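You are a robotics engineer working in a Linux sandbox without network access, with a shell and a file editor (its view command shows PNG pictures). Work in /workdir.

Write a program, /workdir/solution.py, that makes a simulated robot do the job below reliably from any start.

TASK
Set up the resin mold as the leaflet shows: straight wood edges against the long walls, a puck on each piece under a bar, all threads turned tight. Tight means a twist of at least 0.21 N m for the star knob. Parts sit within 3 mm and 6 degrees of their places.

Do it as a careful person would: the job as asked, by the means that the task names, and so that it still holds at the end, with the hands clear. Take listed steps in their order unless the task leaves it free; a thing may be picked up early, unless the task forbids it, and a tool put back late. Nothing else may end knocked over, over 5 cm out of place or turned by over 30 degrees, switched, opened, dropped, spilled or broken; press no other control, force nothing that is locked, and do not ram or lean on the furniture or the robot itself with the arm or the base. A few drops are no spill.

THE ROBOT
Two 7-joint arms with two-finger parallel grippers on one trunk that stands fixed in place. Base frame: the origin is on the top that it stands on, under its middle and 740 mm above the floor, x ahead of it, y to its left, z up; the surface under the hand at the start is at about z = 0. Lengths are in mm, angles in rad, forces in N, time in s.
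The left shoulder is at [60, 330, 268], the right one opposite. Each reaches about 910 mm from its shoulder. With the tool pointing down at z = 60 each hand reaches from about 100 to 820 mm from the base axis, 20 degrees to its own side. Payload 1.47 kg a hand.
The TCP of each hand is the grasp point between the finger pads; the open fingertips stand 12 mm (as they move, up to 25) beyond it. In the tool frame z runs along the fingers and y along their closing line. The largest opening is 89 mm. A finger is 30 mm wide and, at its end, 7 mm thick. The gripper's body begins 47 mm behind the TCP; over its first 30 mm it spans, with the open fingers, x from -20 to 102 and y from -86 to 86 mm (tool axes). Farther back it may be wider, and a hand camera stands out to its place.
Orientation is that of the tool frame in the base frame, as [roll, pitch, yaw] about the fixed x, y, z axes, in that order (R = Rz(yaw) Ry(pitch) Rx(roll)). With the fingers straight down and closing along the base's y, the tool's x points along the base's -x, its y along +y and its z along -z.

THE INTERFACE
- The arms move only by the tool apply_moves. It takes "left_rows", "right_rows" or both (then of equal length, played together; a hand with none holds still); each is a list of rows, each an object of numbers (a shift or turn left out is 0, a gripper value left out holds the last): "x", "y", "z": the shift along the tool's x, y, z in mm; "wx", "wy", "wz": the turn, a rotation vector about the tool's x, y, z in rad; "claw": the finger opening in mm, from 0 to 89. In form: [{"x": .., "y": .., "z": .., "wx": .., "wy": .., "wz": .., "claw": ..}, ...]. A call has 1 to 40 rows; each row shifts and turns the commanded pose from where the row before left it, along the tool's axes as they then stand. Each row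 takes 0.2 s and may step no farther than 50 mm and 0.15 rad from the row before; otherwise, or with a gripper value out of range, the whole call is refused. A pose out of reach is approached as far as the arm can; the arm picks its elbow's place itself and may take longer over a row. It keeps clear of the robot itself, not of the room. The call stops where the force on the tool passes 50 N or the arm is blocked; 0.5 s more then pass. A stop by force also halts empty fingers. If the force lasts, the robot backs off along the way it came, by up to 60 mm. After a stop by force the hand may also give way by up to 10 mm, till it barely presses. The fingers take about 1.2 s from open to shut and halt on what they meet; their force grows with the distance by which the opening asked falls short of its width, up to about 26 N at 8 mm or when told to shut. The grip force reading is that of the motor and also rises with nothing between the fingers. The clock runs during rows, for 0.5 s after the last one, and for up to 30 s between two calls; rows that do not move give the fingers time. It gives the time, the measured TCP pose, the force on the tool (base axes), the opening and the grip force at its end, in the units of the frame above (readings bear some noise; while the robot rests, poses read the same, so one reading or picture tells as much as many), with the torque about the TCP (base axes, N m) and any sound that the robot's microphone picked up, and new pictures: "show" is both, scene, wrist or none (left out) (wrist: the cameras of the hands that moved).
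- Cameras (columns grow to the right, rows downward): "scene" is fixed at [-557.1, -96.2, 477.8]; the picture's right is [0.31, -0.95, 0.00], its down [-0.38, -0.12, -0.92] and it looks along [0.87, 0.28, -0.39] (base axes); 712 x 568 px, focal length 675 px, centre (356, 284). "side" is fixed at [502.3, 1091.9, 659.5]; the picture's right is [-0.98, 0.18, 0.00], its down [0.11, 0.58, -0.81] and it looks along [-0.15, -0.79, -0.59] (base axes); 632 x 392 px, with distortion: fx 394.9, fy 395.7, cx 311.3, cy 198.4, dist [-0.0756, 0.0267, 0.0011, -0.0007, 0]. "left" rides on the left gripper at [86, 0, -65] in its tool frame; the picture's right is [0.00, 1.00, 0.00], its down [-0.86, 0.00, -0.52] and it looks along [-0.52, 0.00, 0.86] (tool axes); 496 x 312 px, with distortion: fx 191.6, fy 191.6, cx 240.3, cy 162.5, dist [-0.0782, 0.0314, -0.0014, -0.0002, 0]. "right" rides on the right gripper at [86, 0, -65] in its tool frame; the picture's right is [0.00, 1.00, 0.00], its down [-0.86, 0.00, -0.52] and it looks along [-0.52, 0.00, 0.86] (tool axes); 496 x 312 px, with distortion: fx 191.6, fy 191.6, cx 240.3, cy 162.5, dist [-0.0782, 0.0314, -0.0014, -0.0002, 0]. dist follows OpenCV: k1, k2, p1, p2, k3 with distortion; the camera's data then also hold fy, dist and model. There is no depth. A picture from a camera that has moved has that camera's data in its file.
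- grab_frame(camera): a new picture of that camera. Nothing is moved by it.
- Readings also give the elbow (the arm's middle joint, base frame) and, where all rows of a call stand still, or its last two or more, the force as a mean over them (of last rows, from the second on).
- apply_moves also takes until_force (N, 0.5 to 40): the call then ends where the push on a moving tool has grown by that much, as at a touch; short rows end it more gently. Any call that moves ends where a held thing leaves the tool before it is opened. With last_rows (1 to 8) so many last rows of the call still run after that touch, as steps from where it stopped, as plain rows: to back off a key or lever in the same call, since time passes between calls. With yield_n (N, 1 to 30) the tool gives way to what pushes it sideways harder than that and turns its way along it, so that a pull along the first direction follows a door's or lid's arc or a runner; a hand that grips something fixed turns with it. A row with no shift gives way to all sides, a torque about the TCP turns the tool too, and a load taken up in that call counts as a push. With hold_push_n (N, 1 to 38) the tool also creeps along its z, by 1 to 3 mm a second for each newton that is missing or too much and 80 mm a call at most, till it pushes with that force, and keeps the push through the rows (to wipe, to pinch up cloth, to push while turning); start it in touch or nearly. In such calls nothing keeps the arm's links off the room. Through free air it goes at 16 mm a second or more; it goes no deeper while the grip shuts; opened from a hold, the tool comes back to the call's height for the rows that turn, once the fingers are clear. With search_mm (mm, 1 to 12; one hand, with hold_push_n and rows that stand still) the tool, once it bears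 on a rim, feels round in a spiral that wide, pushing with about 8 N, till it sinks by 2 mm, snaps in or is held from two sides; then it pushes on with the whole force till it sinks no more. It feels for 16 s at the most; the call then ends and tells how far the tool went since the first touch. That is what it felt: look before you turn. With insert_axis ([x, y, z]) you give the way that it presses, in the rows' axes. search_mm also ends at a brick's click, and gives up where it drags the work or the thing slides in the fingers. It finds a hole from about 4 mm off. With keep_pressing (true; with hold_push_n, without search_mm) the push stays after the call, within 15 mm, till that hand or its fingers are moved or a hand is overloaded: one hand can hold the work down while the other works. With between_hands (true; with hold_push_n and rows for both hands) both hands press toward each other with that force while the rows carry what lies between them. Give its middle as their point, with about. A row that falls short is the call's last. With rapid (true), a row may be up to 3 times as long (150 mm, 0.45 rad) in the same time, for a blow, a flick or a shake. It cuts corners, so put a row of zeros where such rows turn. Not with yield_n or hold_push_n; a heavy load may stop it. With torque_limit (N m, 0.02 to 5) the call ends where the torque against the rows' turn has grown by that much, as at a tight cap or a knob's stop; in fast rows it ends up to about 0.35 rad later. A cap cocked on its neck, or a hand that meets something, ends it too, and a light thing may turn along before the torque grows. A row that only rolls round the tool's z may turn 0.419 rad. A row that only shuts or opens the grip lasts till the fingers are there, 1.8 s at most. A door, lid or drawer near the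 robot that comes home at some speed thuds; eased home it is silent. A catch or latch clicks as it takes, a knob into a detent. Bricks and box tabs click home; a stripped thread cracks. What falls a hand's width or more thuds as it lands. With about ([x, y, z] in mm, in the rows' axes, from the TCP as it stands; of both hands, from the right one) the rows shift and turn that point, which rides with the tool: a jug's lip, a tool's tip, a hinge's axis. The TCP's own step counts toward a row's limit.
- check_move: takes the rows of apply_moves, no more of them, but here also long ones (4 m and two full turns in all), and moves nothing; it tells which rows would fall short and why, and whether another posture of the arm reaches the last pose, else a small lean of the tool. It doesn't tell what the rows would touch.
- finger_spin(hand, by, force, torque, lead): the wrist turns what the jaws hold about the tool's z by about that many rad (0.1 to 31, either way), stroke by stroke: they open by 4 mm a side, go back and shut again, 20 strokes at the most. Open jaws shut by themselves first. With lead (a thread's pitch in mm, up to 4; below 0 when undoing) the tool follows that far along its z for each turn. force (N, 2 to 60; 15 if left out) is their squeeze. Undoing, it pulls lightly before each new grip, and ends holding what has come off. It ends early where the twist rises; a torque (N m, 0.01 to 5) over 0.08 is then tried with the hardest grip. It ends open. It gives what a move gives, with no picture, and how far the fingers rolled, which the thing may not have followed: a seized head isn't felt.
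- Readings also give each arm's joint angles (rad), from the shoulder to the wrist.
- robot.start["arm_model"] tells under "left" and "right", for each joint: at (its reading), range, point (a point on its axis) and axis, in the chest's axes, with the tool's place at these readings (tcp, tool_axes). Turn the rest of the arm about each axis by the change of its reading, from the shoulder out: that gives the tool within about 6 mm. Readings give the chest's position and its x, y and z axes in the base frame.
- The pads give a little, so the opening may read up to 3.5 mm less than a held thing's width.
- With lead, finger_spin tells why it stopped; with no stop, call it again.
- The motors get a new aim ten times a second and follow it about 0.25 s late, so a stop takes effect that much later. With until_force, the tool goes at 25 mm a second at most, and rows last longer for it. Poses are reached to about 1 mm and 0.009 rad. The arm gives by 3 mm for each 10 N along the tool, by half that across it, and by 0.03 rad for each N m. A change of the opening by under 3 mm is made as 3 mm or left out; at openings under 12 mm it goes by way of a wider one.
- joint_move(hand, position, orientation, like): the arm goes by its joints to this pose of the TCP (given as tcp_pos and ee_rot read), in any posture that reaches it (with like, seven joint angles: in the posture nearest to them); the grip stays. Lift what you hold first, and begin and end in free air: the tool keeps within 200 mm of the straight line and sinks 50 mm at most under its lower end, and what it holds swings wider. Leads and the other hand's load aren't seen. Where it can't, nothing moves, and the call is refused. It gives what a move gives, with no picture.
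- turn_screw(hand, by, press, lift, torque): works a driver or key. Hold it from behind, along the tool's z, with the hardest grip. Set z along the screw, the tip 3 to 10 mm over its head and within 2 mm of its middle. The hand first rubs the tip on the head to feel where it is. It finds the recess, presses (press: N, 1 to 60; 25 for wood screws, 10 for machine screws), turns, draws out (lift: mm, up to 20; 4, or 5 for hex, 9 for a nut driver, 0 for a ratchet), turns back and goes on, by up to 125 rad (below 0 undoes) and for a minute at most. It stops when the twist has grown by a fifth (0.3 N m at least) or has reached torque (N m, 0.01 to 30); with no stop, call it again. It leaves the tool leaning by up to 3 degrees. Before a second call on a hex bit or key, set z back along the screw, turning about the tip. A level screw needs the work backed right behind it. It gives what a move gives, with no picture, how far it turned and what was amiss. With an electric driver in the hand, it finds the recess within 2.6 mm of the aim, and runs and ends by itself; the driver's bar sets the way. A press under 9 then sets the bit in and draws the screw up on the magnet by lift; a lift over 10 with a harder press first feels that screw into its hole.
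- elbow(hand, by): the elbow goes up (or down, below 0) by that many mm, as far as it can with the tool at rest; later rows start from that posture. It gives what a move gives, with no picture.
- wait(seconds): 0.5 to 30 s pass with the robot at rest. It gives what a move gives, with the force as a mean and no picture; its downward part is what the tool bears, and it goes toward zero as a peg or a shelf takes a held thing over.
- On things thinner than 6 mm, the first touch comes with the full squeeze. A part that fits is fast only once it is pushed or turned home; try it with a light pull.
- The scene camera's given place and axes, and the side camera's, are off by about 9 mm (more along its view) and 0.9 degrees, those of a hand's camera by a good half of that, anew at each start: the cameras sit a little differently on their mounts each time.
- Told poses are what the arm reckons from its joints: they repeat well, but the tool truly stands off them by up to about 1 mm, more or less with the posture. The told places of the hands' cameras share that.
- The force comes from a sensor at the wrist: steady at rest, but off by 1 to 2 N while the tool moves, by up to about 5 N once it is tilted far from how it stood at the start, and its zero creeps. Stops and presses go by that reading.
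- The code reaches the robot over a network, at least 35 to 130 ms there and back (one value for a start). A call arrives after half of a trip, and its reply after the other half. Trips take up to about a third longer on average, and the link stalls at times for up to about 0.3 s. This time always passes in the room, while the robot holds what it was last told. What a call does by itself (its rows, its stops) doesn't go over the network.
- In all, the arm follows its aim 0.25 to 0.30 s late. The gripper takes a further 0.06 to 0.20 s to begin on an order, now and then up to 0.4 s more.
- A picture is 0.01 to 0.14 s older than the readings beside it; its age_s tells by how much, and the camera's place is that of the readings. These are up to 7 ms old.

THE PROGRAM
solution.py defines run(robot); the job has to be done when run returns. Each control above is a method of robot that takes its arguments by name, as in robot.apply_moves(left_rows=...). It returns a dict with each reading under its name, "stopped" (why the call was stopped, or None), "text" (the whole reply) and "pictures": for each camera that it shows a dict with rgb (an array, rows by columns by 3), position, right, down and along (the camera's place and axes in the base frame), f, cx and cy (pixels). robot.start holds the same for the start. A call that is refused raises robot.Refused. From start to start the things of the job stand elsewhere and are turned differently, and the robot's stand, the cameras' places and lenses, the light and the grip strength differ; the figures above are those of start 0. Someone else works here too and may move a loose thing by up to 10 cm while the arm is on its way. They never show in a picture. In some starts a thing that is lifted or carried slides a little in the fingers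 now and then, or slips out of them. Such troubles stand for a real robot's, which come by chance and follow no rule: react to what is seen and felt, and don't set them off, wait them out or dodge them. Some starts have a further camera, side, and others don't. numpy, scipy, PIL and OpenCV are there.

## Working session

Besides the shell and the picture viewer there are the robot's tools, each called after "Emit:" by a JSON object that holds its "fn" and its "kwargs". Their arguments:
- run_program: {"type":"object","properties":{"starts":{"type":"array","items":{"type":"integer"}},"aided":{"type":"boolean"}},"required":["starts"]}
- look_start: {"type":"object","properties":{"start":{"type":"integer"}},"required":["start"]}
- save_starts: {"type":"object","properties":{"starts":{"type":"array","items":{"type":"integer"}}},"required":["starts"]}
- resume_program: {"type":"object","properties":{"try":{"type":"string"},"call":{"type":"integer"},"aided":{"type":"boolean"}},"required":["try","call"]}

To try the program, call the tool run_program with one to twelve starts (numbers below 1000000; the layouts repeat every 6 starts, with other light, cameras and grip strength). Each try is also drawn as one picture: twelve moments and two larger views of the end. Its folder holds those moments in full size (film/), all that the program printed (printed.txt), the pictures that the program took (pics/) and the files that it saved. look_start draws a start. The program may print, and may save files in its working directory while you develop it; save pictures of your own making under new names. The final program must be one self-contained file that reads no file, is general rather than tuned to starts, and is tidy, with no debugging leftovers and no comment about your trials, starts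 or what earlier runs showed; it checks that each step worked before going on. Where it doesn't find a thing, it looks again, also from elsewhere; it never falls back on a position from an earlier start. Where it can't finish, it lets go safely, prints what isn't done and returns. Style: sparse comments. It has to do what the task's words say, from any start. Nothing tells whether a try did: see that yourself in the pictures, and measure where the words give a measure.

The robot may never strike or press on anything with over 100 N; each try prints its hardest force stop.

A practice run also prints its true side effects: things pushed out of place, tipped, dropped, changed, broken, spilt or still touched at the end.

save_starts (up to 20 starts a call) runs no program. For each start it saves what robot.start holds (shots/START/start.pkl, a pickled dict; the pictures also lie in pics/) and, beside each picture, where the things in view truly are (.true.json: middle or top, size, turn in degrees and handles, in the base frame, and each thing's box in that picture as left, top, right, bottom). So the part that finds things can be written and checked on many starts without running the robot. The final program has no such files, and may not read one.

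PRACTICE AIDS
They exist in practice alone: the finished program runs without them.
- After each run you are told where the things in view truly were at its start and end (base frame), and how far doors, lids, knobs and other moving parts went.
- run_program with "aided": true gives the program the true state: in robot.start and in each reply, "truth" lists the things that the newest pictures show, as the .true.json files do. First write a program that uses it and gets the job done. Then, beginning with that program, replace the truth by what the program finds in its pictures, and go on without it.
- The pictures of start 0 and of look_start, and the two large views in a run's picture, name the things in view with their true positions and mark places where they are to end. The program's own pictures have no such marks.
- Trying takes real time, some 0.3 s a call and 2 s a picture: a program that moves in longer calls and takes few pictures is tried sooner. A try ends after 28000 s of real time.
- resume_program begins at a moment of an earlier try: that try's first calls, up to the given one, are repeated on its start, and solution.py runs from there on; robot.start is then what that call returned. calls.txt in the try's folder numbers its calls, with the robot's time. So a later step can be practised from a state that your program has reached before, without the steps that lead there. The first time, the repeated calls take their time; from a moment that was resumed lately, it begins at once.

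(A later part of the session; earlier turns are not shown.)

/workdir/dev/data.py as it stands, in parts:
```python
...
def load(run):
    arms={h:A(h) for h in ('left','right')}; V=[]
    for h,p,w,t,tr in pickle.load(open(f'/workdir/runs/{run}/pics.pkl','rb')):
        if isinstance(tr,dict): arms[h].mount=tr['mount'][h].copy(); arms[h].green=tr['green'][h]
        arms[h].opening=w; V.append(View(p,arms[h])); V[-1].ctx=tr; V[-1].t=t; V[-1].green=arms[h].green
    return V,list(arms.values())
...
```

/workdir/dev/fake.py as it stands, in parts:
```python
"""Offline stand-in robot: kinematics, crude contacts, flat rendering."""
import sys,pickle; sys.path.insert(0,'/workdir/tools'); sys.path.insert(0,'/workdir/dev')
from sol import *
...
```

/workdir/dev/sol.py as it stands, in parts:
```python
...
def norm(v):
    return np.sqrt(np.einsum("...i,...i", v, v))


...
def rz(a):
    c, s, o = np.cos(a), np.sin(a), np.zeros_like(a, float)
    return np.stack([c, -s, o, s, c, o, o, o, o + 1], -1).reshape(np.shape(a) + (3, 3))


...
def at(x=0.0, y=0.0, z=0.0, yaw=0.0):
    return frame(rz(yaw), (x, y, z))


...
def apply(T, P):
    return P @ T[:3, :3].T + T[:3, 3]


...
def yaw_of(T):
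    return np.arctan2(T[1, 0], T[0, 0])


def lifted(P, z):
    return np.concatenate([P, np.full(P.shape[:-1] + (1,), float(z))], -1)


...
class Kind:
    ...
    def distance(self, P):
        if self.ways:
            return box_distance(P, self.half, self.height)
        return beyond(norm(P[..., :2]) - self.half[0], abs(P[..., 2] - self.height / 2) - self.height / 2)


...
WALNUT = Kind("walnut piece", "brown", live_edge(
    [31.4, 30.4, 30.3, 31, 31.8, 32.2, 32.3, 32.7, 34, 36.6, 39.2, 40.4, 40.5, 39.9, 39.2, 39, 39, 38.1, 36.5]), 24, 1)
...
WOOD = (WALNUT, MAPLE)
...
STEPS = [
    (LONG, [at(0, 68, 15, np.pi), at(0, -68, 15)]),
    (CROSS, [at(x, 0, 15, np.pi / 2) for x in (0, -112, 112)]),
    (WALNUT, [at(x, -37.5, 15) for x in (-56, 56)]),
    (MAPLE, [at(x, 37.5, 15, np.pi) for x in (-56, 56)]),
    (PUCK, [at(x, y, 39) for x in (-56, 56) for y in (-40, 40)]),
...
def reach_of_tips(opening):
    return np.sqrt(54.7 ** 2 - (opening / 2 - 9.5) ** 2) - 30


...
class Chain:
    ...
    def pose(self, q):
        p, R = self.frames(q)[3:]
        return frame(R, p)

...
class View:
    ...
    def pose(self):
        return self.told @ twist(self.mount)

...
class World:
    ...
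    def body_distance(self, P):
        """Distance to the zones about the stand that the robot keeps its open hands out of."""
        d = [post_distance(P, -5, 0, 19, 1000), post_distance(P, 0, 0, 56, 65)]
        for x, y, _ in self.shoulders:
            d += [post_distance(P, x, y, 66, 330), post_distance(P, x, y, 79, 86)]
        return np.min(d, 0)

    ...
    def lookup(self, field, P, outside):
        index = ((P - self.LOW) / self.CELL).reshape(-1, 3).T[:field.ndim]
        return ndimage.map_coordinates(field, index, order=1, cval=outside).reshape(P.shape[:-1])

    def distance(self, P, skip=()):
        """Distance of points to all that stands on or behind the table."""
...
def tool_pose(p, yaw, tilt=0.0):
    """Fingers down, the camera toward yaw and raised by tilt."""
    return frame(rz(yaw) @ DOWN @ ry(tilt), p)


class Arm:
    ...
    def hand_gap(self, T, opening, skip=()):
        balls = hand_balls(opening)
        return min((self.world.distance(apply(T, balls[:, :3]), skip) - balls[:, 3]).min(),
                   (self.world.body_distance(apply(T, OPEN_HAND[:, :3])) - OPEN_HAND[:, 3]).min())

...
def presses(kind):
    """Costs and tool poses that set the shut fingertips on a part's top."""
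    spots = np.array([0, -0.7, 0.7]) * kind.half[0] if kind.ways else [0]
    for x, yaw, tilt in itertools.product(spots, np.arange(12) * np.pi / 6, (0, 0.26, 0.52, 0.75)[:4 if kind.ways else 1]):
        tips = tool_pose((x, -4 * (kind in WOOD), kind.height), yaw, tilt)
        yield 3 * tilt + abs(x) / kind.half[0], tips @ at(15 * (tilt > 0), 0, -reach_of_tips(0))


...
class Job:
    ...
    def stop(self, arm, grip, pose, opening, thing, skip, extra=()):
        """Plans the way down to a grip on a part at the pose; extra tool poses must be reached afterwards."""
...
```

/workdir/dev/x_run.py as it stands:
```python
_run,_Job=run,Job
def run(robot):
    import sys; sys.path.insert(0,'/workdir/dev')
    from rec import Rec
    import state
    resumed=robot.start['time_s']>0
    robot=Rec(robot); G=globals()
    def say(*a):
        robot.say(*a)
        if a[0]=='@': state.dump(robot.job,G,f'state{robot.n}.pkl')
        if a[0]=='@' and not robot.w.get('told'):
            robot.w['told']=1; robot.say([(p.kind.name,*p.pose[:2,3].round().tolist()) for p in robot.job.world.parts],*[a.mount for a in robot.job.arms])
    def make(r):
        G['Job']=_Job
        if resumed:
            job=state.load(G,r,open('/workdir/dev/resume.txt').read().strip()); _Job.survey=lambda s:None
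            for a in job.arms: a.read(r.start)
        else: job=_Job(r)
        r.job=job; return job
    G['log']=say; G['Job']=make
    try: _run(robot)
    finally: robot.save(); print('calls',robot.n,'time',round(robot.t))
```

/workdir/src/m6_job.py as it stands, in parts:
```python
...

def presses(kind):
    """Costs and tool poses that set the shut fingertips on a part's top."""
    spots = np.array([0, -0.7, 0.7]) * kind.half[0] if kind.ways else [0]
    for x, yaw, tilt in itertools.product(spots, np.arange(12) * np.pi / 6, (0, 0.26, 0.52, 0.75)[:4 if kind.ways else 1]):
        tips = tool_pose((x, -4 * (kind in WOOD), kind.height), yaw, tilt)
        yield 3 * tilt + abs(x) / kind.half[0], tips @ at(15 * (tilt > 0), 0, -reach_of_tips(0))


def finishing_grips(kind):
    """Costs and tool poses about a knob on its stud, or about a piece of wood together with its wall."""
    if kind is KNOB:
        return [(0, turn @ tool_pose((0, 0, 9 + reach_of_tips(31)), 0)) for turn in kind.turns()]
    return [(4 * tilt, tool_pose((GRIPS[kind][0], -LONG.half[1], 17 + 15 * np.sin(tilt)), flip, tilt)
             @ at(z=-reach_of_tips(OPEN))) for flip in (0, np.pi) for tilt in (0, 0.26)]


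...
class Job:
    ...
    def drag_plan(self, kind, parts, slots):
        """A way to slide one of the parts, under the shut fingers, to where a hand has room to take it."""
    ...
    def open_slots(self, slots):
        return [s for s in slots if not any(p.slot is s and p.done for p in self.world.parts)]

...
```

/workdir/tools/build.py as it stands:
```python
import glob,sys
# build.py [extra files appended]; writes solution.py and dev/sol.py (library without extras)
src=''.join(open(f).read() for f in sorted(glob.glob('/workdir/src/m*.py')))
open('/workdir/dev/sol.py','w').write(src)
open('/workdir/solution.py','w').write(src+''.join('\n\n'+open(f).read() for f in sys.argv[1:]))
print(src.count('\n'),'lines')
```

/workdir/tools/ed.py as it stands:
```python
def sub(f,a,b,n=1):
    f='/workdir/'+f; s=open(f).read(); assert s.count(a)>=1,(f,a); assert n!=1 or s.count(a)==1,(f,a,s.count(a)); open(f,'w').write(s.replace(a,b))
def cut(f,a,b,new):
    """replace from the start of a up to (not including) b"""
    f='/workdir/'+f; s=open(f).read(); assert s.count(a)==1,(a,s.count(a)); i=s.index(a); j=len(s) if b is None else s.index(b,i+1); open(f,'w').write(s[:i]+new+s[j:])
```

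```bash
cd /workdir/dev; ls snap | grep '^0_' | sort -t_ -k2 -n | tr '\n' ' '; cat > t_drag.py <<'EOF'
from data import *
import sol,state,time
job,R=state.load(vars(sol),None,sys.argv[1]); job.robot=R
for x in job.arms: x.robot=R
world=job.world; kind=WALNUT; parts=[p for p in world.parts if p.kind is kind and not p.done]; part=parts[0]
print(part.pose[:2,3],np.degrees(yaw_of(part.pose)),[(p.kind.name,p.pose[:2,3].round()) for p in world.parts if norm(p.pose[:2,3]-part.pose[:2,3])<150])
for angle,length in itertools.product(np.arange(24)*np.pi/12,(40,80)):
    shift = length * rz(angle)[:, 0]
    P = apply(part.pose, lifted(kind.points, 5)) + np.linspace(0, 1, 9)[:, None, None] * shift
    room = np.minimum(world.distance(P, (part,)), world.lookup(world.inset, P, 0)).min(1)
    if room.min() > min(room[0], 6) - 1: print(round(np.degrees(angle)),length,room.round(),world.body_distance(P[-1]).min().round())
for arm,(cost,grip) in itertools.product(job.arms,presses(kind)):
    g=arm.hand_gap(part.pose@grip,0,(part,))
    if g>0: 
        s=job.stop(arm,grip,part.pose,0,part,(part,)); print(arm.name,round(cost,2),round(g,1),s and s.cost,end=' | ')
EOF
python t_drag.py snap/0_186.pkl
```

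```text
0_45.pkl 0_77.pkl 0_100.pkl 0_118.pkl 0_136.pkl 0_156.pkl 0_176.pkl 0_182.pkl 0_186.pkl 0_200.pkl 0_202.pkl 0_212.pkl 0_224.pkl 0_226.pkl 0_229.pkl 0_237.pkl 0_247.pkl 0_250.pkl 0_259.pkl 0_268.pkl 0_271.pkl 0_275.pkl 0_282.pkl 0_292.pkl 0_295.pkl 0_303.pkl 0_313.pkl 0_314.pkl 0_334.pkl 0_353.pkl 0_372.pkl 0_390.pkl 0_408.pkl 0_450.pkl 0_478.pkl 0_564.pkl 0_600.pkl 0_657.pkl 0_663.pkl [139.51  280.883] -133.14962781205688 [('star knob', array([239., 280.])), ('walnut piece', array([140., 281.])), ('star knob', array([174., 237.]))]
30 40 [ 7.  9. 10. 11. 13. 14. 14. 13. 12.] 4.0
30 80 [ 7. 10. 13. 14. 12. 12. 14. 19. 16.] 27.0
45 40 [7. 7. 7. 8. 8. 8. 8. 9. 9.] -6.0
45 80 [ 7.  7.  8.  8.  9. 12. 16. 20. 26.] 11.0
225 40 [7. 7. 7. 7. 6. 6. 6. 6. 6.] -9.0
240 40 [ 7.  8.  9. 11. 12. 13. 14. 15. 16.] 1.0
240 80 [ 7.  9. 12. 14. 16. 18. 16. 16. 19.] 11.0
255 40 [ 7.  9. 12. 14. 16. 16. 15. 12. 10.] 11.0
left 2.95 5.3 5.620453175720381 | right 2.95 5.3 None | 
```

```bash
cd /workdir; python - <<'EOF'
import sys; sys.path.insert(0,'/workdir/tools')
from ed import *
f='src/m6_job.py'
cut(f,'def presses(kind):','def finishing_grips','''def presses(kind):
    """Costs and tool poses that set the shut fingertips on a part's top."""
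    spots = np.array([0, -0.75, 0.75]) * kind.half[0] if kind.ways else [0]
    tilts = (0, 0.26, -0.26, 0.52, -0.52, 0.75) if kind.ways else (0, 0.26, -0.26)
    for x, yaw, tilt in itertools.product(spots, np.arange(24) * np.pi / 12, tilts):
        tips = tool_pose((x, -4 * (kind in WOOD), kind.height), yaw, tilt)
        yield 3 * abs(tilt) + abs(x) / kind.half[0], tips @ at(12 * np.sign(tilt), 0, -reach_of_tips(0))


''')
EOF
python tools/build.py; cd dev; cat >> t_drag.py <<'EOF'
t=time.time(); p=job.drag_plan(kind,parts,job.open_slots(STEPS[2][1])); print(); print(time.time()-t,p and (p[0],p[1].name,p[2],p[4][:2,3]))
EOF
python t_drag.py snap/0_186.pkl
```

```text
1718 lines
[139.51  280.883] -133.14962781205688 [('star knob', array([239., 280.])), ('walnut piece', array([140., 281.])), ('star knob', array([174., 237.]))]
30 40 [ 7.  9. 10. 11. 13. 14. 14. 13. 12.] 4.0
30 80 [ 7. 10. 13. 14. 12. 12. 14. 19. 16.] 27.0
45 40 [7. 7. 7. 8. 8. 8. 8. 9. 9.] -6.0
45 80 [ 7.  7.  8.  8.  9. 12. 16. 20. 26.] 11.0
225 40 [7. 7. 7. 7. 6. 6. 6. 6. 6.] -9.0
240 40 [ 7.  8.  9. 11. 12. 13. 14. 15. 16.] 1.0
240 80 [ 7.  9. 12. 14. 16. 18. 16. 16. 19.] 11.0
255 40 [ 7.  9. 12. 14. 16. 16. 15. 12. 10.] 11.0
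left 1.56 5.0 None | left 2.31 4.7 None | left 2.31 17.7 None | left 2.31 8.7 None | left 3.0 9.0 None | left 3.0 8.8 None | left 3.0 8.9 5.689721998845482 | left 3.0 1.9 5.7585339397487605 | left 2.31 4.6 None | right 1.56 5.0 3.177012269632187 | right 2.31 4.7 2.698394279326372 | right 2.31 17.7 3.019666435742457 | right 2.31 8.7 4.3365939193289265 | right 3.0 9.0 3.0607874873611354 | right 3.0 8.8 5.398603154722682 | right 3.0 8.9 7.074765879151576 | right 3.0 1.9 None | right 2.31 4.6 2.812981377663887 | 
2.6667592525482178 (np.float64(5.45968161326473), 'right', array([[ 0.225,  0.966, -0.129, 37.124],
       [ 0.838, -0.259, -0.48 , -2.603],
       [-0.497,  0.   , -0.868, 50.676],
       [ 0.   ,  0.   ,  0.   ,  1.   ]]), array([-40.   , -69.282]))
```

```bash
cd /workdir
python tools/build.py dev/x_run.py
```

```text
1718 lines
```

Emit:
{"fn": "run_program", "kwargs": {"starts": [60,61]}}

```text
start 60: the program ran to its end; ended at 879 s after 415 calls; force stops 0; side effects: none; picture: runs/023_start60/film.png
truly, at the start (base frame, mm): mold base middle [388.0, 201.0, 40.0], turned -129.0 degrees; long wall middle [524.0, 534.0, 20.0], turned -112.0 degrees; long wall middle [573.0, 452.0, 20.0], turned -135.0 degrees; cross wall middle [576.0, 360.0, 20.0], turned -60.0 degrees; cross wall middle [615.0, 318.0, 20.0], turned -57.0 degrees; cross wall middle [772.0, 396.0, 20.0], turned -14.0 degrees; walnut piece middle [139.0, 281.0, 12.0], turned -133.0 degrees; red puck middle [289.0, -127.0, 8.0], turned -123.0 degrees; walnut piece middle [80.0, 147.0, 12.0], turned -121.0 degrees; red puck middle [46.0, -141.0, 8.0], turned -111.0 degrees; maple piece middle [186.0, 60.0, 12.0], turned -142.0 degrees; red puck middle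 [228.0, -180.0, 8.0], turned -121.0 degrees; maple piece middle [89.0, -43.0, 12.0], turned -138.0 degrees; red puck middle [306.0, -202.0, 8.0], turned -142.0 degrees; clamp bar middle [237.0, -8.0, 5.0], turned -51.0 degrees; clamp bar middle [273.0, -42.0, 5.0], turned -45.0 degrees
truly, at the end (base frame, mm): mold base middle [388.0, 201.0, 40.0], turned -129.0 degrees; long wall middle [441.0, 158.0, 35.0], turned 52.0 degrees; long wall middle [335.0, 243.0, 35.0], turned -129.0 degrees; cross wall middle [458.0, 288.0, 35.0], turned -128.0 degrees; cross wall middle [389.0, 200.0, 35.0], turned -129.0 degrees; cross wall middle [319.0, 112.0, 35.0], turned -129.0 degrees; walnut piece middle [139.0, 281.0, 12.0], turned -133.0 degrees; red puck middle [289.0, -127.0, 8.0], turned -123.0 degrees; walnut piece middle [324.0, 179.0, 27.0], turned -129.0 degrees; red puck middle [46.0, -141.0, 8.0], turned -111.0 degrees; maple piece middle [186.0, 60.0, 12.0], turned -142.0 degrees; red puck middle [228.0, -180.0, 8.0], turned -121.0 degrees; maple piece middle [89.0, -43.0, 12.0], turned -138.0 degrees; red puck middle [306.0, -202.0, 8.0], turned -142.0 degrees; clamp bar middle [237.0, -8.0, 5.0], turned -51.0 degrees; clamp bar middle [273.0, -42.0, 5.0], turned -45.0 degrees
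Trying again: the right arm did not arrive: None
Trying again: the right arm did not arrive: None
Trying again: the right arm did not arrive: None
Trying again: the right arm did not arrive: None
Trying again: the right arm did not arrive: None
Trying again: the right arm did not arrive: None
Trying again: the right arm did not arrive: None
Trying again: the right arm did not arrive: None
Trying again: the right arm did not arrive: None
Trying again: the right arm did not arrive: None
Trying again: the right arm did not arrive: None
Trying again: the right arm did not arrive: None
Trying again: the right arm did not arrive: None
Trying again: the right arm did not arrive: None
Stopped: a walnut piece could not be fitted
Not done: 1 x walnut piece, 2 x maple piece, 4 x puck, 2 x clamp bar, 4 x star knob
calls 415 time 879

start 61: the program ran to its end; ended at 1047 s after 458 calls; force stops 0; side effects: none; picture: runs/023_start61/film.png
truly, at the start (base frame, mm): mold base middle [384.0, 144.0, 40.0], turned -139.0 degrees; long wall middle [470.0, 461.0, 20.0], turned -103.0 degrees; long wall middle [576.0, 396.0, 20.0], turned -131.0 degrees; cross wall middle [567.0, 288.0, 20.0], turned -31.0 degrees; cross wall middle [611.0, 233.0, 20.0], turned -38.0 degrees; cross wall middle [765.0, 348.0, 20.0], turned -21.0 degrees; walnut piece middle [92.0, 153.0, 12.0], turned -150.0 degrees; red puck middle [253.0, -223.0, 8.0], turned -141.0 degrees; walnut piece middle [143.0, 53.0, 12.0], turned -167.0 degrees; red puck middle [114.0, -189.0, 8.0], turned -150.0 degrees; maple piece middle [200.0, -10.0, 12.0], turned -134.0 degrees; red puck middle [328.0, -230.0, 8.0], turned -121.0 degrees; maple piece middle [69.0, -112.0, 12.0],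 turned -131.0 degrees; red puck middle [136.0, -280.0, 8.0], turned -151.0 degrees; clamp bar middle [227.0, -69.0, 5.0], turned -45.0 degrees; clamp bar middle [262.0, -118.0, 5.0], turned -47.0 degrees
truly, at the end (base frame, mm): mold base middle [384.0, 144.0, 40.0], turned -139.0 degrees; long wall middle [339.0, 195.0, 35.0], turned -139.0 degrees; long wall middle [429.0, 93.0, 35.0], turned 42.0 degrees; cross wall middle [384.0, 143.0, 35.0], turned -139.0 degrees; cross wall middle [300.0, 69.0, 35.0], turned -139.0 degrees; cross wall middle [467.0, 219.0, 35.0], turned -139.0 degrees; walnut piece middle [317.0, 135.0, 27.0], turned -139.0 degrees; red puck middle [452.0, 151.0, 47.0], turned -129.0 degrees; walnut piece middle [401.0, 209.0, 27.0], turned -139.0 degrees; red puck middle [369.0, 77.0, 47.0], turned -139.0 degrees; maple piece middle [365.0, 78.0, 27.0], turned 42.0 degrees; red puck middle [316.0, 138.0, 47.0], turned -80.0 degrees; maple piece middle [449.0, 152.0, 27.0], turned 42.0 degrees; red puck middle [136.0, -280.0, 8.0], turned -151.0 degrees; clamp bar middle [227.0, -69.0, 5.0], turned -45.0 degrees; clamp bar middle [262.0, -118.0, 5.0], turned -47.0 degrees
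Trying again: no hand can bring a puck to its place
Trying again: no hand can bring a puck to its place
Trying again: no hand can bring a puck to its place
Trying again: no hand can bring a puck to its place
Trying again: no hand can bring a puck to its place
Trying again: no hand can bring a puck to its place
Trying again: no hand can bring a puck to its place
Trying again: no hand can bring a puck to its place
Trying again: no hand can bring a puck to its place
Trying again: no hand can bring a puck to its place
Trying again: no hand can bring a puck to its place
Trying again: no hand can bring a puck to its place
Trying again: no hand can bring a puck to its place
Trying again: no hand can bring a puck to its place
Trying again: no hand can bring a puck to its place
Trying again: no hand can bring a puck to its place
Trying again: no hand can bring a puck to its place
Trying again: no hand can bring a puck to its place
Trying again: no hand can bring a puck to its place
Trying again: no hand can bring a puck to its place
Trying again: no hand can bring a puck to its place
Stopped: a puck could not be fitted
Not done: 1 x puck, 2 x clamp bar, 4 x star knob
calls 458 time 1047
```

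```bash
cd /workdir; grep -n -A14 "walnut piece " runs/023_start60/log.txt | cut -c1-220 | sed -n 1,60p; awk '$1>=150 && $1<=200' runs/023_start60/trace.txt | cut -c1-300
```

```text
65:c157 p42 walnut piece right [79 147] -> [339 169] slot 0.80 2.70 2.40 [0.44 0.7 1.14 2.22 -0.92 0.83 1.16] [1.09 0.51 -0.02 1.9 0.01 0.74 0.16]
66-c172 p45 held [0.4 0.3 0.4|-0 -0 -1] 79 [-0.4 0.6 1.6|-1 7 -1] 83
67-c172 p45 base [1.0 0.2 -0.0|-0 -0 1] 178 [0.46 0.31]
68-c172 p45 off [0.7 0.3 0.0|-0 -4 7]
69-c175 p46 held [-0.1 0.0 0.2|-0 -0 -0] 77 [-0.8 0.2 1.3|-0 6 -0] 77
70-c175 p46 base [0.1 0.2 0.1|0 -0 -1] 154 [0.44 0.3]
71-c175 p46 off [0.2 0.3 0.0|4 9 -3]
72-c177 p46 left -0.41
73-c180 p47 base [-0.1 -0.1 -0.1|-0 -0 0] 179 [0.45 0.31]
74-c180 p47 free z [0.1 -0.3 -0.5|0 20 -0]
75-c180 p47 left at [-0.6 17.8 0.0|0 0 3] 101 [1 0.99 0]
76-c180 p47 @
77-c185 p48 base [0.2 -0.2 0.1|-0 -0 -0] 226 [0.32 0.22]
78-c190 p48 pinch -0.20 [1.2 3 -1.4]
79-c193 p49 base [0.1 0.1 0.2|-0 -0 -0] 263 [0.32 0.21]
150 t=341.0 check_move left {'left_rows': 5} real=0.2
151 t=344.4 apply_moves left {'left_rows': 13, 'until_force': 6} real=4.1 p=[324.3, 107.3, 105.7] F=[0.2, -0.5, -0.6] T=[0.07, 0.04, 0.01] w=11.9 g=27.8 q=[0.62, -0.35, 0.1, 2.88, 0.06, 0.36, -0.01]
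152 t=345.2 apply_moves left {'left_rows': 1, 'show': 'wrist'} real=1.4 p=[324.3, 107.4, 105.5] F=[0.2, -0.5, -0.5] T=[0.07, 0.04, 0.01] w=11.9 g=28.1 q=[0.62, -0.35, 0.1, 2.88, 0.06, 0.35, -0.01]
153 t=347.0 apply_moves left {'left_rows': 6, 'until_force': 6} real=2.3 p=[324.8, 107.7, 105.5] F=[0.5, 0.1, 0.1] T=[0.0, 0.09, -0.01] w=11.9 g=28.0 q=[0.63, -0.34, 0.09, 2.87, 0.07, 0.37, -0.03]
154 t=352.0 apply_moves left {'left_rows': 23, 'until_force': 5} real=9.0 p=[324.7, 107.0, 61.6] F=[0.1, -0.2, 0.9] T=[0.03, 0.02, 0.01] w=11.9 g=28.1 q=[0.62, -0.16, 0.1, 2.9, 0.06, 0.16, -0.03] STOP stopped in row 22 (left hand): the force on the tool changed by as much as was asked; the commanded
155 t=353.2 apply_moves left {'left_rows': 2} real=1.6 p=[324.7, 107.0, 61.6] F=[0.5, -0.5, 0.0] T=[0.08, 0.08, 0.01] w=17.3 g=0.2 q=[0.62, -0.16, 0.1, 2.9, 0.06, 0.16, -0.03]
156 t=355.1 apply_moves left {'left_rows': 6} real=1.6 p=[324.4, 107.8, 151.4] F=[0.6, -0.3, 0.2] T=[0.05, 0.1, 0.0] w=17.3 g=0.0 q=[0.62, -0.49, 0.09, 2.82, 0.07, 0.56, -0.04]
157 t=355.9 apply_moves left {'left_rows': 1, 'show': 'wrist'} real=1.0 p=[324.4, 107.8, 151.5] F=[0.4, -0.1, 0.1] T=[0.03, 0.07, -0.01] w=17.3 g=0.0 q=[0.62, -0.49, 0.09, 2.82, 0.07, 0.56, -0.04]
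158 t=361.1 joint_move left {} real=4.2 p=[199.7, 580.5, 250.0] F=[0.4, -0.7, 0.0] T=[0.11, 0.07, 0.0] w=17.3 g=0.0 q=[-1.2, -0.7, 0.15, 2.58, 0.04, 1.22, -0.14] like=[-1.2, -0.71, 0.16, 2.59, 0.04, 1.22, -0.14]
159 t=363.4 joint_move left {} real=2.2 p=[-137.7, 448.1, 324.9] F=[0.6, -0.1, 0.1] T=[0.02, 0.1, 0.0] w=17.3 g=0.0 q=[-2.59, -0.87, -0.01, 2.45, -0.01, 1.56, -0.03] like=[-2.6, -0.87, 0.0, 2.45, 0.0, 1.56, -0.04]
160 t=365.5 joint_move right {} real=1.7 p=[242.0, -140.4, 232.8] F=[-0.2, 0.0, 0.3] T=[0.04, -0.03, 0.0] w=88.8 g=0.2 q=[0.24, -0.27, 0.65, 2.25, -0.04, 1.67, -0.45] like=[0.22, -0.27, 0.67, 2.26, -0.04, 1.66, -0.45]
161 t=368.0 joint_move right {} real=2.2 p=[68.7, 129.7, 139.9] F=[-0.7, -0.2, 0.6] T=[0.04, -0.11, -0.01] w=88.8 g=0.1 q=[0.19, 0.59, 1.49, 2.17, -0.7, 1.04, 1.04] like=[0.19, 0.59, 1.49, 2.17, -0.69, 1.04, 1.03]
162 t=368.9 apply_moves right {'right_rows': 1, 'show': 'wrist'} real=1.1 p=[69.0, 129.4, 139.8] F=[-0.4, -0.2, 0.4] T=[0.05, -0.05, -0.01] w=88.8 g=0.0 q=[0.18, 0.59, 1.49, 2.17, -0.7, 1.04, 1.03]
163 t=368.9 check_move right {'right_rows': 6} real=0.1
164 t=370.6 apply_moves right {'right_rows': 2} real=1.3 p=[69.0, 129.4, 139.8] F=[-0.1, -0.2, 0.1] T=[0.05, -0.01, -0.01] w=52.9 g=0.0 q=[0.18, 0.59, 1.49, 2.17, -0.7, 1.04, 1.03]
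165 t=372.0 apply_moves right {'right_rows': 4} real=1.2 p=[67.1, 126.1, 70.7] F=[-0.1, -0.4, 0.4] T=[0.07, -0.01, 0.0] w=52.9 g=0.1 q=[0.34, 0.64, 1.26, 2.23, -0.82, 0.89, 1.1]
166 t=372.9 apply_moves right {'right_rows': 1, 'show': 'wrist'} real=1.0 p=[67.1, 126.2, 71.2] F=[0.1, -0.1, 0.3] T=[0.03, 0.02, 0.0] w=52.9 g=0.0 q=[0.34, 0.64, 1.26, 2.23, -0.82, 0.89, 1.1]
167 t=375.5 apply_moves right {'right_rows': 10, 'until_force': 6} real=2.2 p=[69.4, 128.8, 34.2] F=[0.2, 0.2, 0.1] T=[-0.01, 0.03, 0.0] w=52.9 g=0.1 q=[0.43, 0.7, 1.14, 2.22, -0.93, 0.83, 1.16]
168 t=377.1 apply_moves right {'right_rows': 2} real=1.8 p=[69.4, 128.6, 34.5] F=[-0.3, -0.3, 0.3] T=[0.05, -0.03, -0.01] w=41.3 g=26.9 q=[0.43, 0.7, 1.15, 2.22, -0.92, 0.84, 1.16]
169 t=379.1 apply_moves right {'right_rows': 7} real=2.8 p=[70.0, 128.7, 141.1] F=[-0.2, 0.1, -0.4] T=[-0.01, -0.02, -0.01] w=41.3 g=26.8 q=[0.17, 0.58, 1.49, 2.18, -0.68, 1.03, 1.02]
170 t=381.4 joint_move right {} real=3.0 p=[229.6, 79.8, 136.3] F=[0.0, 0.2, -0.3] T=[-0.01, 0.02, -0.02] w=41.3 g=27.1 q=[0.57, 0.22, 0.75, 2.09, -0.42, 1.12, 0.73] like=[0.56, 0.23, 0.77, 2.09, -0.43, 1.13, 0.73]
171 t=383.1 joint_move right {} real=2.5 p=[325.9, 153.4, 139.7] F=[-0.4, -0.1, -0.4] T=[0.01, -0.05, -0.01] w=41.3 g=26.8 q=[1.06, 0.36, 0.01, 1.83, -0.0, 0.95, 0.18] like=[1.09, 0.36, -0.02, 1.83, 0.01, 0.95, 0.17]
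172 t=383.9 apply_moves right {'right_rows': 1, 'show': 'wrist'} real=1.4 p=[325.9, 153.5, 139.6] F=[-0.4, 0.0, -0.4] T=[0.01, -0.05, -0.01] w=41.3 g=27.5 q=[1.06, 0.36, 0.01, 1.83, -0.0, 0.95, 0.18]
173 t=383.9 check_move right {'right_rows': 5} real=0.2
174 t=387.2 apply_moves right {'right_rows': 13, 'until_force': 6} real=4.7 p=[325.5, 152.9, 93.7] F=[0.0, -0.2, -0.2] T=[0.04, 0.0, -0.01] w=41.3 g=27.3 q=[1.05, 0.42, 0.02, 1.89, -0.01, 0.82, 0.18]
175 t=388.0 apply_moves right {'right_rows': 1, 'show': 'wrist'} real=1.4 p=[325.6, 152.9, 93.4] F=[-0.2, -0.2, -0.1] T=[0.03, -0.03, -0.01] w=41.3 g=27.4 q=[1.05, 0.42, 0.02, 1.89, -0.01, 0.82, 0.18]
176 t=390.1 apply_moves right {'right_rows': 7, 'until_force': 6} real=2.8 p=[325.1, 153.3, 93.0] F=[-0.1, -0.1, -0.4] T=[0.02, -0.01, -0.01] w=41.3 g=27.3 q=[1.06, 0.43, 0.02, 1.88, -0.02, 0.83, 0.18]
177 t=395.4 apply_moves right {'right_rows': 24, 'until_force': 5} real=9.8 p=[325.1, 153.2, 49.0] F=[-0.2, -0.2, 0.6] T=[0.06, -0.02, 0.0] w=41.3 g=27.1 q=[1.05, 0.51, 0.02, 1.9, -0.02, 0.73, 0.18] STOP stopped in row 24 (right hand): the force on the tool changed by as much as was asked; the comma
178 t=396.6 apply_moves right {'right_rows': 2} real=1.5 p=[325.1, 153.2, 48.9] F=[-0.2, 0.2, 0.2] T=[0.0, -0.03, -0.01] w=45.1 g=0.0 q=[1.05, 0.51, 0.02, 1.9, -0.02, 0.73, 0.18]
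179 t=398.6 apply_moves right {'right_rows': 7} real=1.7 p=[325.4, 152.4, 139.2] F=[-0.6, -0.2, 0.3] T=[0.03, -0.08, -0.01] w=45.1 g=0.0 q=[1.04, 0.36, 0.04, 1.84, -0.02, 0.94, 0.18]
180 t=399.4 apply_moves right {'right_rows': 1, 'show': 'wrist'} real=1.1 p=[325.4, 152.7, 139.0] F=[-0.3, -0.2, 0.2] T=[0.05, -0.04, -0.01] w=45.1 g=0.1 q=[1.04, 0.36, 0.04, 1.84, -0.02, 0.94, 0.18]
181 t=402.0 joint_move left {} real=2.1 p=[139.6, 596.4, 368.8] F=[0.2, -0.8, 0.2] T=[0.12, 0.03, 0.0] w=17.3 g=0.1 q=[-1.23, -0.65, -0.03, 2.2, -0.02, 1.6, -0.01] like=[-1.27, -0.65, -0.0, 2.2, -0.0, 1.61, -0.02]
182 t=404.6 joint_move left {} real=2.2 p=[360.1, 440.4, 324.9] F=[0.0, -0.8, 0.4] T=[0.12, 0.01, 0.01] w=17.3 g=0.0 q=[-0.34, -0.55, -0.01, 2.26, -0.0, 1.42, -0.03] like=[-0.35, -0.54, 0.0, 2.26, 0.0, 1.42, -0.03]
183 t=405.4 joint_move right {} real=0.8 p=[310.2, 178.1, 133.7] F=[0.0, -0.3, 0.2] T=[0.07, 0.0, -0.01] w=45.1 g=0.0 q=[1.07, 0.41, 0.05, 1.77, -0.03, 0.95, 0.23] like=[1.12, 0.41, -0.01, 1.77, 0.01, 0.95, 0.22]
184 t=407.3 apply_moves right {'right_rows': 2} real=1.3 p=[310.3, 178.1, 134.4] F=[-0.1, -0.1, 0.3] T=[0.04, -0.01, -0.01] w=88.8 g=0.1 q=[1.07, 0.41, 0.05, 1.77, -0.03, 0.95, 0.24]
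185 t=408.1 apply_moves right {'right_rows': 1, 'show': 'wrist'} real=1.0 p=[310.2, 178.1, 134.4] F=[-0.1, -0.3, 0.2] T=[0.06, -0.02, -0.01] w=88.8 g=0.0 q=[1.07, 0.41, 0.05, 1.77, -0.03, 0.95, 0.24]
186 t=408.9 joint_move right {} real=0.7 p=[310.2, 178.1, 134.4] F=[-0.5, 0.0, 0.3] T=[0.02, -0.08, -0.01] w=88.8 g=0.1 q=[1.07, 0.41, 0.05, 1.77, -0.03, 0.95, 0.24] like=[1.12, 0.41, -0.01, 1.77, 0.01, 0.95, 0.22]
187 t=409.9 apply_moves right {'right_rows': 2} real=0.8 p=[315.4, 172.6, 98.8] F=[-0.2, -0.1, 0.0] T=[0.02, -0.03, -0.01] w=88.8 g=0.2 q=[1.09, 0.46, 0.02, 1.81, -0.01, 0.87, 0.21]
188 t=413.3 apply_moves right {'right_rows': 14, 'until_force': 6} real=2.7 p=[314.4, 172.8, 44.3] F=[0.1, -0.4, 0.3] T=[0.08, 0.02, -0.01] w=88.8 g=0.2 q=[1.08, 0.55, 0.02, 1.84, -0.01, 0.75, 0.22]
189 t=414.8 apply_moves right {'right_rows': 4, 'until_force': 10} real=2.2 p=[309.9, 177.4, 44.5] F=[-0.1, -0.2, 0.2] T=[0.03, -0.04, -0.01] w=88.8 g=0.3 q=[1.1, 0.56, 0.02, 1.84, -0.02, 0.74, 0.24]
190 t=420.6 apply_moves right {'right_rows': 2} real=13.6 p=[309.4, 177.8, 45.0] F=[1.2, 3.0, -1.4] T=[0.21, -0.17, -0.05] w=60.8 g=28.1 q=[1.1, 0.55, 0.02, 1.84, -0.02, 0.74, 0.23]
191 t=421.8 apply_moves right {'right_rows': 2} real=1.6 p=[309.4, 177.8, 44.9] F=[0.0, 0.1, 0.5] T=[0.01, 0.0, -0.02] w=66.4 g=0.1 q=[1.1, 0.55, 0.02, 1.84, -0.02, 0.74, 0.23]
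192 t=423.8 apply_moves right {'right_rows': 7} real=1.6 p=[309.5, 177.1, 133.9] F=[-0.3, 0.1, 0.0] T=[0.0, -0.03, -0.02] w=66.4 g=0.1 q=[1.09, 0.41, 0.04, 1.79, -0.02, 0.94, 0.23]
193 t=424.6 apply_moves right {'right_rows': 1, 'show': 'wrist'} real=1.1 p=[309.5, 177.3, 133.8] F=[-0.2, -0.1, 0.0] T=[0.03, -0.02, -0.02] w=66.4 g=0.0 q=[1.09, 0.41, 0.03, 1.78, -0.02, 0.94, 0.23]
194 t=432.5 joint_move left {} real=5.4 p=[-102.0, 606.2, 324.9] F=[0.1, -0.7, 0.1] T=[0.1, 0.02, 0.0] w=17.3 g=0.0 q=[-2.03, -0.54, -0.05, 2.26, -0.03, 1.43, 0.0] like=[-2.1, -0.54, 0.0, 2.26, 0.0, 1.42, -0.03]
195 t=435.3 joint_move right {} real=2.2 p=[110.5, 256.0, 156.0] F=[-0.1, -0.2, 0.4] T=[0.03, -0.03, -0.02] w=66.4 g=0.0 q=[1.05, 0.29, 0.39, 2.07, 0.52, 0.46, 1.99] like=[1.04, 0.29, 0.4, 2.07, 0.52, 0.46, 1.99]
196 t=436.7 apply_moves right {'right_rows': 2} real=1.1 p=[110.5, 256.0, 156.0] F=[-0.3, -0.1, 0.6] T=[0.01, -0.07, -0.04] w=88.3 g=0.0 q=[1.05, 0.29, 0.39, 2.07, 0.52, 0.46, 1.99]
197 t=437.5 apply_moves right {'right_rows': 1, 'show': 'wrist'} real=1.0 p=[110.5, 256.0, 156.0] F=[0.1, -0.1, 0.3] T=[0.01, -0.01, -0.01] w=88.3 g=0.1 q=[1.05, 0.29, 0.39, 2.07, 0.52, 0.46, 1.99]
198 t=437.5 check_move right {'right_rows': 6} real=0.1
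199 t=439.8 apply_moves right {'right_rows': 2} real=1.7 p=[110.6, 256.0, 155.9] F=[-0.2, -0.1, 0.3] T=[0.02, -0.04, -0.03] w=0.0 g=21.8 q=[1.05, 0.29, 0.39, 2.07, 0.52, 0.46, 1.99]
200 t=441.0 apply_moves right {'right_rows': 4} real=1.2 p=[109.9, 254.7, 109.1] F=[0.0, -0.1, 0.1] T=[0.03, -0.01, -0.01] w=0.0 g=21.3 q=[1.04, 0.38, 0.42, 2.1, 0.56, 0.34, 1.92] TEXT right hand out of reach, approached as far as the arm can: row 3 (row 3: the arm would meet the robot's body; short
```

```bash
cd /workdir; grep -E "pinch|misfit|puck|maple|walnut|left at|trouble" runs/023_start61/log.txt | cut -c1-220 | sed -n 6,42p; head -3 runs/023_start61/log.txt | cut -c1-900; ls runs/023_start61/state*
```

```text
c151 p48 left at [-0.0 -0.1 0.0|0 0 -5] 97 [1 1 0]
c151 p48 walnut piece left [142 53] -> [413 195] slot 0.50 2.50 2.50 [1.22 -0.16 0.13 2.89 0.05 0.41 1.53] [0.42 0.03 -0.01 2.61 0 0.5 1.12]
c171 p53 left at [-0.6 18.1 0.0|0 0 7] 95 [1 0.99 0]
c179 p54 pinch 0.00 [0.9 0 2]
c182 p55 left at [-0.3 -0.4 0.0|0 0 -10] 63 [1 0.97 0]
c182 p55 walnut piece right [92 153] -> [329 121] slot 0.80 1.90 2.40 [1.11 0.37 0.42 2.22 -0.27 0.59 1.21] [1.11 0.39 -0.07 2.09 0.04 0.66 0.3]
c204 p60 left at [2.2 18.4 0.0|0 0 2] 89 [1 1 0]
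c212 p61 pinch -0.30 [-0.7 1.3 3.5]
c215 p62 left at [-0.2 -0.8 0.0|0 0 -3] 73 [1 1 0]
c215 p62 maple piece right [200 -11] -> [355 90] slot 0.50 1.50 3.80 [0.99 0.06 0.14 2.64 -0.02 0.45 0.36] [-0.01 0.67 1.03 2.08 -0.79 0.85 -2.36]
c236 p67 left at [-1.1 17.6 0.0|0 0 0] 90 [1 0.97 0]
c245 p68 pinch 0.00 [0 -0.6 0.4]
c248 p69 left at [-0.9 -0.8 0.0|0 0 9] 96 [1 1 0]
c248 p69 maple piece left [67 -112] -> [439 164] slot 0.50 3.00 2.80 [0.31 0.67 1.21 2.32 -0.94 0.8 -0.1] [0.55 0.13 -0.09 2.48 0.02 0.54 1.15]
c276 p74 left at [-3.9 17.4 0.0|0 0 12] 95 [1 0.97 0]
c284 p75 pinch 0.00 [0 1.2 0]
c287 p76 left at [-1.0 0.3 0.0|0 0 -0] 86 [1 1 0]
c287 p76 puck left [251 -224] -> [453 151] slot 1.00 1.80 2.50 [1.2 0.53 0.04 2.04 -0.21 0.33 0.37] [0.47 0.05 -0.04 2.59 0.4 0.28 -0.79]
c308 p81 left at [-0.1 0.4 0.0|0 0 0] 19 [1 1 0]
c308 p81 puck left [114 -189] -> [368 76] slot 0.00 2.90 2.60 [1.51 0.47 -0.04 2.03 0.03 0.64 0.4] [0.58 0.06 0.1 2.5 -0.01 0.58 -0.15]
c329 p86 left at [-0.4 0.7 0.0|0 0 0] 20 [1 1 0]
c329 p86 puck right [326 -231] -> [316 136] slot 1.00 2.70 2.40 [0.3 -0.17 -0.02 2.93 0.69 0.39 -1.94] [0.83 0.39 0.17 2.06 0.31 0.66 -1.56]
c353 p91 left at [-1.3 -0.5 0.0|0 0 0] 15 [1 1 0]
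c353 p91 trouble no hand can bring a puck to its place
c361 p94 trouble no hand can bring a puck to its place
c366 p96 trouble no hand can bring a puck to its place
c371 p98 trouble no hand can bring a puck to its place
c376 p100 trouble no hand can bring a puck to its place
c383 p103 trouble no hand can bring a puck to its place
c388 p105 trouble no hand can bring a puck to its place
c393 p107 trouble no hand can bring a puck to its place
c398 p109 trouble no hand can bring a puck to its place
c403 p111 trouble no hand can bring a puck to its place
c408 p113 trouble no hand can bring a puck to its place
c413 p115 trouble no hand can bring a puck to its place
c418 p117 trouble no hand can bring a puck to its place
c423 p119 trouble no hand can bring a puck to its place
c50 p23 @
c50 p23 [('puck', 326.0, -231.0), ('puck', 251.0, -224.0), ('clamp bar', 260.0, -119.0), ('clamp bar', 225.0, -70.0), ('star knob', 292.0, 282.0), ('star knob', 260.0, 238.0), ('star knob', 351.0, 305.0), ('long wall', 470.0, 460.0), ('long wall', 576.0, 396.0), ('cross wall', 568.0, 287.0), ('cross wall', 611.0, 232.0), ('cross wall', 765.0, 348.0), ('walnut piece', 142.0, 53.0), ('walnut piece', 92.0, 153.0), ('maple piece', 200.0, -11.0), ('maple piece', 67.0, -112.0), ('puck', 133.0, -281.0), ('puck', 114.0, -189.0), ('star knob', 179.0, 243.0)] [2.2 0.0 0.5|-15 -2 -1] [1.7 -3.1 0.6|3 -6 -6]
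c50 p23 long wall left [470 460] -> [339 195] slot 0.00 1.70 2.00 [0.27 0.25 -0.56 2.39 0.25 0.56 -2.29] [0.53 -0.18 -0.09 2.81 -0.03 0.51 -1.95]
runs/023_start61/state110.pkl
runs/023_start61/state130.pkl
runs/023_start61/state151.pkl
runs/023_start61/state171.pkl
runs/023_start61/state182.pkl
runs/023_start61/state204.pkl
runs/023_start61/state215.pkl
runs/023_start61/state236.pkl
runs/023_start61/state248.pkl
runs/023_start61/state276.pkl
runs/023_start61/state287.pkl
runs/023_start61/state308.pkl
runs/023_start61/state329.pkl
runs/023_start61/state353.pkl
runs/023_start61/state361.pkl
runs/023_start61/state366.pkl
runs/023_start61/state371.pkl
runs/023_start61/state376.pkl
runs/023_start61/state383.pkl
runs/023_start61/state388.pkl
runs/023_start61/state393.pkl
runs/023_start61/state398.pkl
runs/023_start61/state403.pkl
runs/023_start61/state408.pkl
runs/023_start61/state413.pkl
runs/023_start61/state418.pkl
runs/023_start61/state423.pkl
runs/023_start61/state428.pkl
runs/023_start61/state433.pkl
runs/023_start61/state438.pkl
runs/023_start61/state443.pkl
runs/023_start61/state448.pkl
runs/023_start61/state453.pkl
runs/023_start61/state458.pkl
runs/023_start61/state50.pkl
runs/023_start61/state69.pkl
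runs/023_start61/state90.pkl
```

```bash
cd /workdir; grep -E "^(198|200|201|202|203) " runs/023_start60/trace.txt | cut -c1-700; grep -E "drag plan" runs/023_start60/log.txt; grep -E "TEXT" runs/023_start60/trace.txt | sed 's/F=.*g=//' | cut -c1-420; tail -5 dev/x_probe.py; ls dev/an_* /tmp/*.py
```

```text
198 t=437.5 check_move right {'right_rows': 6} real=0.1
200 t=441.0 apply_moves right {'right_rows': 4} real=1.2 p=[109.9, 254.7, 109.1] F=[0.0, -0.1, 0.1] T=[0.03, -0.01, -0.01] w=0.0 g=21.3 q=[1.04, 0.38, 0.42, 2.1, 0.56, 0.34, 1.92] TEXT right hand out of reach, approached as far as the arm can: row 3 (row 3: the arm would meet the robot's body; short by 21.0 mm and 0.0 rad) | right joints allow a turn about the tool's z of: [1.222, -1.222]
201 t=442.2 apply_moves right {'right_rows': 2} real=1.0 p=[110.2, 254.8, 108.9] F=[0.0, -0.3, 0.2] T=[0.05, -0.01, -0.02] w=4.1 g=0.1 q=[1.04, 0.38, 0.42, 2.09, 0.57, 0.35, 1.92]
202 t=443.9 apply_moves right {'right_rows': 5} real=1.4 p=[110.0, 255.2, 151.0] F=[0.5, -0.1, 0.2] T=[0.01, 0.05, 0.02] w=4.1 g=0.1 q=[1.05, 0.29, 0.4, 2.08, 0.53, 0.45, 1.98]
203 t=446.1 apply_moves right {'right_rows': 2} real=1.6 p=[110.1, 255.4, 151.1] F=[0.1, -0.1, 0.5] T=[0.0, -0.01, 0.0] w=88.8 g=0.0 q=[1.05, 0.29, 0.4, 2.08, 0.53, 0.45, 1.98]
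c193 p49 drag plan 5.53 right [137.4 281.4] [-20.71 -77.27] [0.79 0.05 0.67 2.36 0.74 0.43 1.84]
c210 p54 drag plan 4.94 right [138.2 279.6] [-20.71 -77.27] [0.95 0.04 0.51 2.36 0.76 0.44 1.82]
c226 p59 drag plan 4.95 right [138.3 279.8] [-20.71 -77.27] [0.97 0.04 0.49 2.36 0.76 0.44 1.82]
c244 p64 drag plan 4.85 right [138.3 279.3] [-20.71 -77.27] [0.96 0.04 0.49 2.36 0.76 0.44 1.82]
c263 p69 drag plan 4.94 right [138.3 279.6] [-20.71 -77.27] [0.97 0.04 0.49 2.36 0.76 0.44 1.82]
c279 p74 drag plan 4.94 right [138.5 279.8] [-20.71 -77.27] [0.94 0.04 0.51 2.36 0.76 0.44 1.82]
c295 p79 drag plan 4.94 right [138.4 279.7] [-20.71 -77.27] [0.95 0.04 0.51 2.36 0.76 0.44 1.82]
c311 p84 drag plan 4.94 right [138.2 279.4] [-20.71 -77.27] [0.95 0.04 0.51 2.36 0.76 0.44 1.82]
c327 p89 drag plan 4.94 right [138.2 279.6] [-20.71 -77.27] [0.95 0.04 0.51 2.36 0.76 0.44 1.82]
c343 p94 drag plan 4.92 right [138.4 279.3] [-20.71 -77.27] [0.94 0.04 0.51 2.36 0.76 0.44 1.82]
c359 p99 drag plan 4.92 right [138.4 279.3] [-20.71 -77.27] [0.95 0.04 0.51 2.36 0.76 0.44 1.82]
c375 p104 drag plan 4.94 right [138.2 279.4] [-20.71 -77.27] [0.96 0.04 0.49 2.36 0.76 0.44 1.82]
c391 p109 drag plan 4.93 right [138.5 279.4] [-20.71 -77.27] [0.95 0.04 0.5 2.36 0.76 0.44 1.82]
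c407 p114 drag plan 4.91 right [138.5 279.1] [-20.71 -77.27] [0.96 0.04 0.5 2.36 0.76 0.44 1.82]
200 t=441.0 apply_moves right {'right_rows': 4} real=1.2 p=[109.9, 254.7, 109.1] 21.3 q=[1.04, 0.38, 0.42, 2.1, 0.56, 0.34, 1.92] TEXT right hand out of reach, approached as far as the arm can: row 3 (row 3: the arm would meet the robot's body; short by 21.0 mm and 0.0 rad) | right joints allow a turn about the tool's z of: [1.222, -1.222]
216 t=472.2 apply_moves right {'right_rows': 4} real=1.4 p=[110.7, 253.9, 111.3] 22.8 q=[1.14, 0.36, 0.32, 2.09, 0.64, 0.37, 1.86] TEXT right hand out of reach, approached as far as the arm can: row 3 (row 3: the arm would meet the robot's body; short by 22.0 mm and 0.0 rad) | right joints allow a turn about the tool's z of: [1.396, -2.443]
232 t=503.5 apply_moves right {'right_rows': 4} real=1.1 p=[111.6, 254.7, 109.3] 21.4 q=[1.15, 0.37, 0.3, 2.08, 0.66, 0.37, 1.84] TEXT right hand out of reach, approached as far as the arm can: row 3 (row 3: the arm would meet the robot's body; short by 21.0 mm and 0.0 rad) | right joints allow a turn about the tool's z of: [0.349, -2.443]
253 t=551.4 apply_moves right {'right_rows': 4} real=1.2 p=[111.5, 253.9, 109.5] 22.8 q=[1.1, 0.37, 0.36, 2.09, 0.62, 0.37, 1.87] TEXT right hand out of reach, approached as far as the arm can: row 3 (row 3: the arm would meet the robot's body; short by 21.0 mm and 0.0 rad) | right joints allow a turn about the tool's z of: [0.349, -2.443]
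269 t=583.0 apply_moves right {'right_rows': 4} real=1.1 p=[111.3, 254.7, 109.3] 18.2 q=[1.14, 0.37, 0.31, 2.08, 0.66, 0.38, 1.84] TEXT right hand out of reach, approached as far as the arm can: row 3 (row 3: the arm would meet the robot's body; short by 21.0 mm and 0.0 rad) | right joints allow a turn about the tool's z of: [1.222, -2.443]
285 t=614.8 apply_moves right {'right_rows': 4} real=1.3 p=[111.0, 253.7, 111.1] 17.5 q=[1.14, 0.36, 0.31, 2.09, 0.65, 0.37, 1.86] TEXT right hand out of reach, approached as far as the arm can: row 3 (row 3: the arm would meet the robot's body; short by 23.0 mm and 0.0 rad) | right joints allow a turn about the tool's z of: [1.396, -2.443]
301 t=646.7 apply_moves right {'right_rows': 4} real=1.2 p=[111.1, 254.0, 109.5] 20.7 q=[1.16, 0.37, 0.29, 2.08, 0.66, 0.38, 1.84] TEXT right hand out of reach, approached as far as the arm can: row 3 (row 3: the arm would meet the robot's body; short by 21.0 mm and 0.0 rad) | right joints allow a turn about the tool's z of: [1.222, -2.443]
317 t=679.2 apply_moves right {'right_rows': 4} real=1.2 p=[111.3, 254.1, 109.3] 22.2 q=[1.14, 0.37, 0.31, 2.09, 0.65, 0.37, 1.85] TEXT right hand out of reach, approached as far as the arm can: row 3 (row 3: the arm would meet the robot's body; short by 21.0 mm and 0.0 rad) | right joints allow a turn about the tool's z of: [1.396, -2.443]
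333 t=711.9 apply_moves right {'right_rows': 4} real=1.3 p=[111.2, 254.1, 109.2] 20.6 q=[1.15, 0.37, 0.3, 2.09, 0.65, 0.37, 1.86] TEXT right hand out of reach, approached as far as the arm can: row 3 (row 3: the arm would meet the robot's body; short by 21.0 mm and 0.0 rad) | right joints allow a turn about the tool's z of: [1.222, -2.443]
349 t=745.0 apply_moves right {'right_rows': 4} real=1.3 p=[111.1, 253.6, 109.6] 23.0 q=[1.14, 0.37, 0.31, 2.09, 0.66, 0.38, 1.85] TEXT right hand out of reach, approached as far as the arm can: row 3 (row 3: the arm would meet the robot's body; short by 21.0 mm and 0.0 rad) | right joints allow a turn about the tool's z of: [1.396, -2.443]
365 t=777.4 apply_moves right {'right_rows': 4} real=1.2 p=[111.0, 253.7, 110.5] 20.4 q=[1.13, 0.36, 0.33, 2.09, 0.65, 0.36, 1.85] TEXT right hand out of reach, approached as far as the arm can: row 3 (row 3: the arm would meet the robot's body; short by 22.0 mm and 0.0 rad) | right joints allow a turn about the tool's z of: [1.396, -2.443]
381 t=808.8 apply_moves right {'right_rows': 4} real=1.3 p=[110.7, 253.7, 109.6] 18.3 q=[1.14, 0.37, 0.31, 2.09, 0.65, 0.37, 1.85] TEXT right hand out of reach, approached as far as the arm can: row 3 (row 3: the arm would meet the robot's body; short by 21.0 mm and 0.0 rad) | right joints allow a turn about the tool's z of: [1.222, -2.443]
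397 t=842.7 apply_moves right {'right_rows': 4} real=1.9 p=[110.9, 255.1, 110.1] 22.0 q=[1.12, 0.37, 0.33, 2.08, 0.64, 0.37, 1.85] TEXT right hand out of reach, approached as far as the arm can: row 3 (row 3: the arm would meet the robot's body; short by 21.0 mm and 0.0 rad) | right joints allow a turn about the tool's z of: [1.396, -2.443]
413 t=876.4 apply_moves right {'right_rows': 4} real=1.1 p=[111.4, 253.9, 110.7] 21.7 q=[1.14, 0.36, 0.31, 2.09, 0.64, 0.37, 1.86] TEXT right hand out of reach, approached as far as the arm can: row 3 (row 3: the arm would meet the robot's body; short by 22.0 mm and 0.0 rad) | right joints allow a turn about the tool's z of: [1.396, -2.443]
                try: rep=robot.check_move(left_rows=rows)
                except robot.Refused as e: rep=dict(text='REFUSED '+str(e))
                data.append(dict(name=name,q=L.q.copy(),other=R.q.copy(),T0=L.pose.copy(),T=pose(s),d=d,w=w,tilt=tilt,z=z,rep={k:v for k,v in rep.items() if k!='pictures'}))
    pickle.dump(data,open('probe.pkl','wb'))
    print(data[0]['rep'])
/tmp/probe_sol.py
dev/an_probe.py
dev/an_probe2.py
dev/an_probe3.py
dev/an_probe4.py
```

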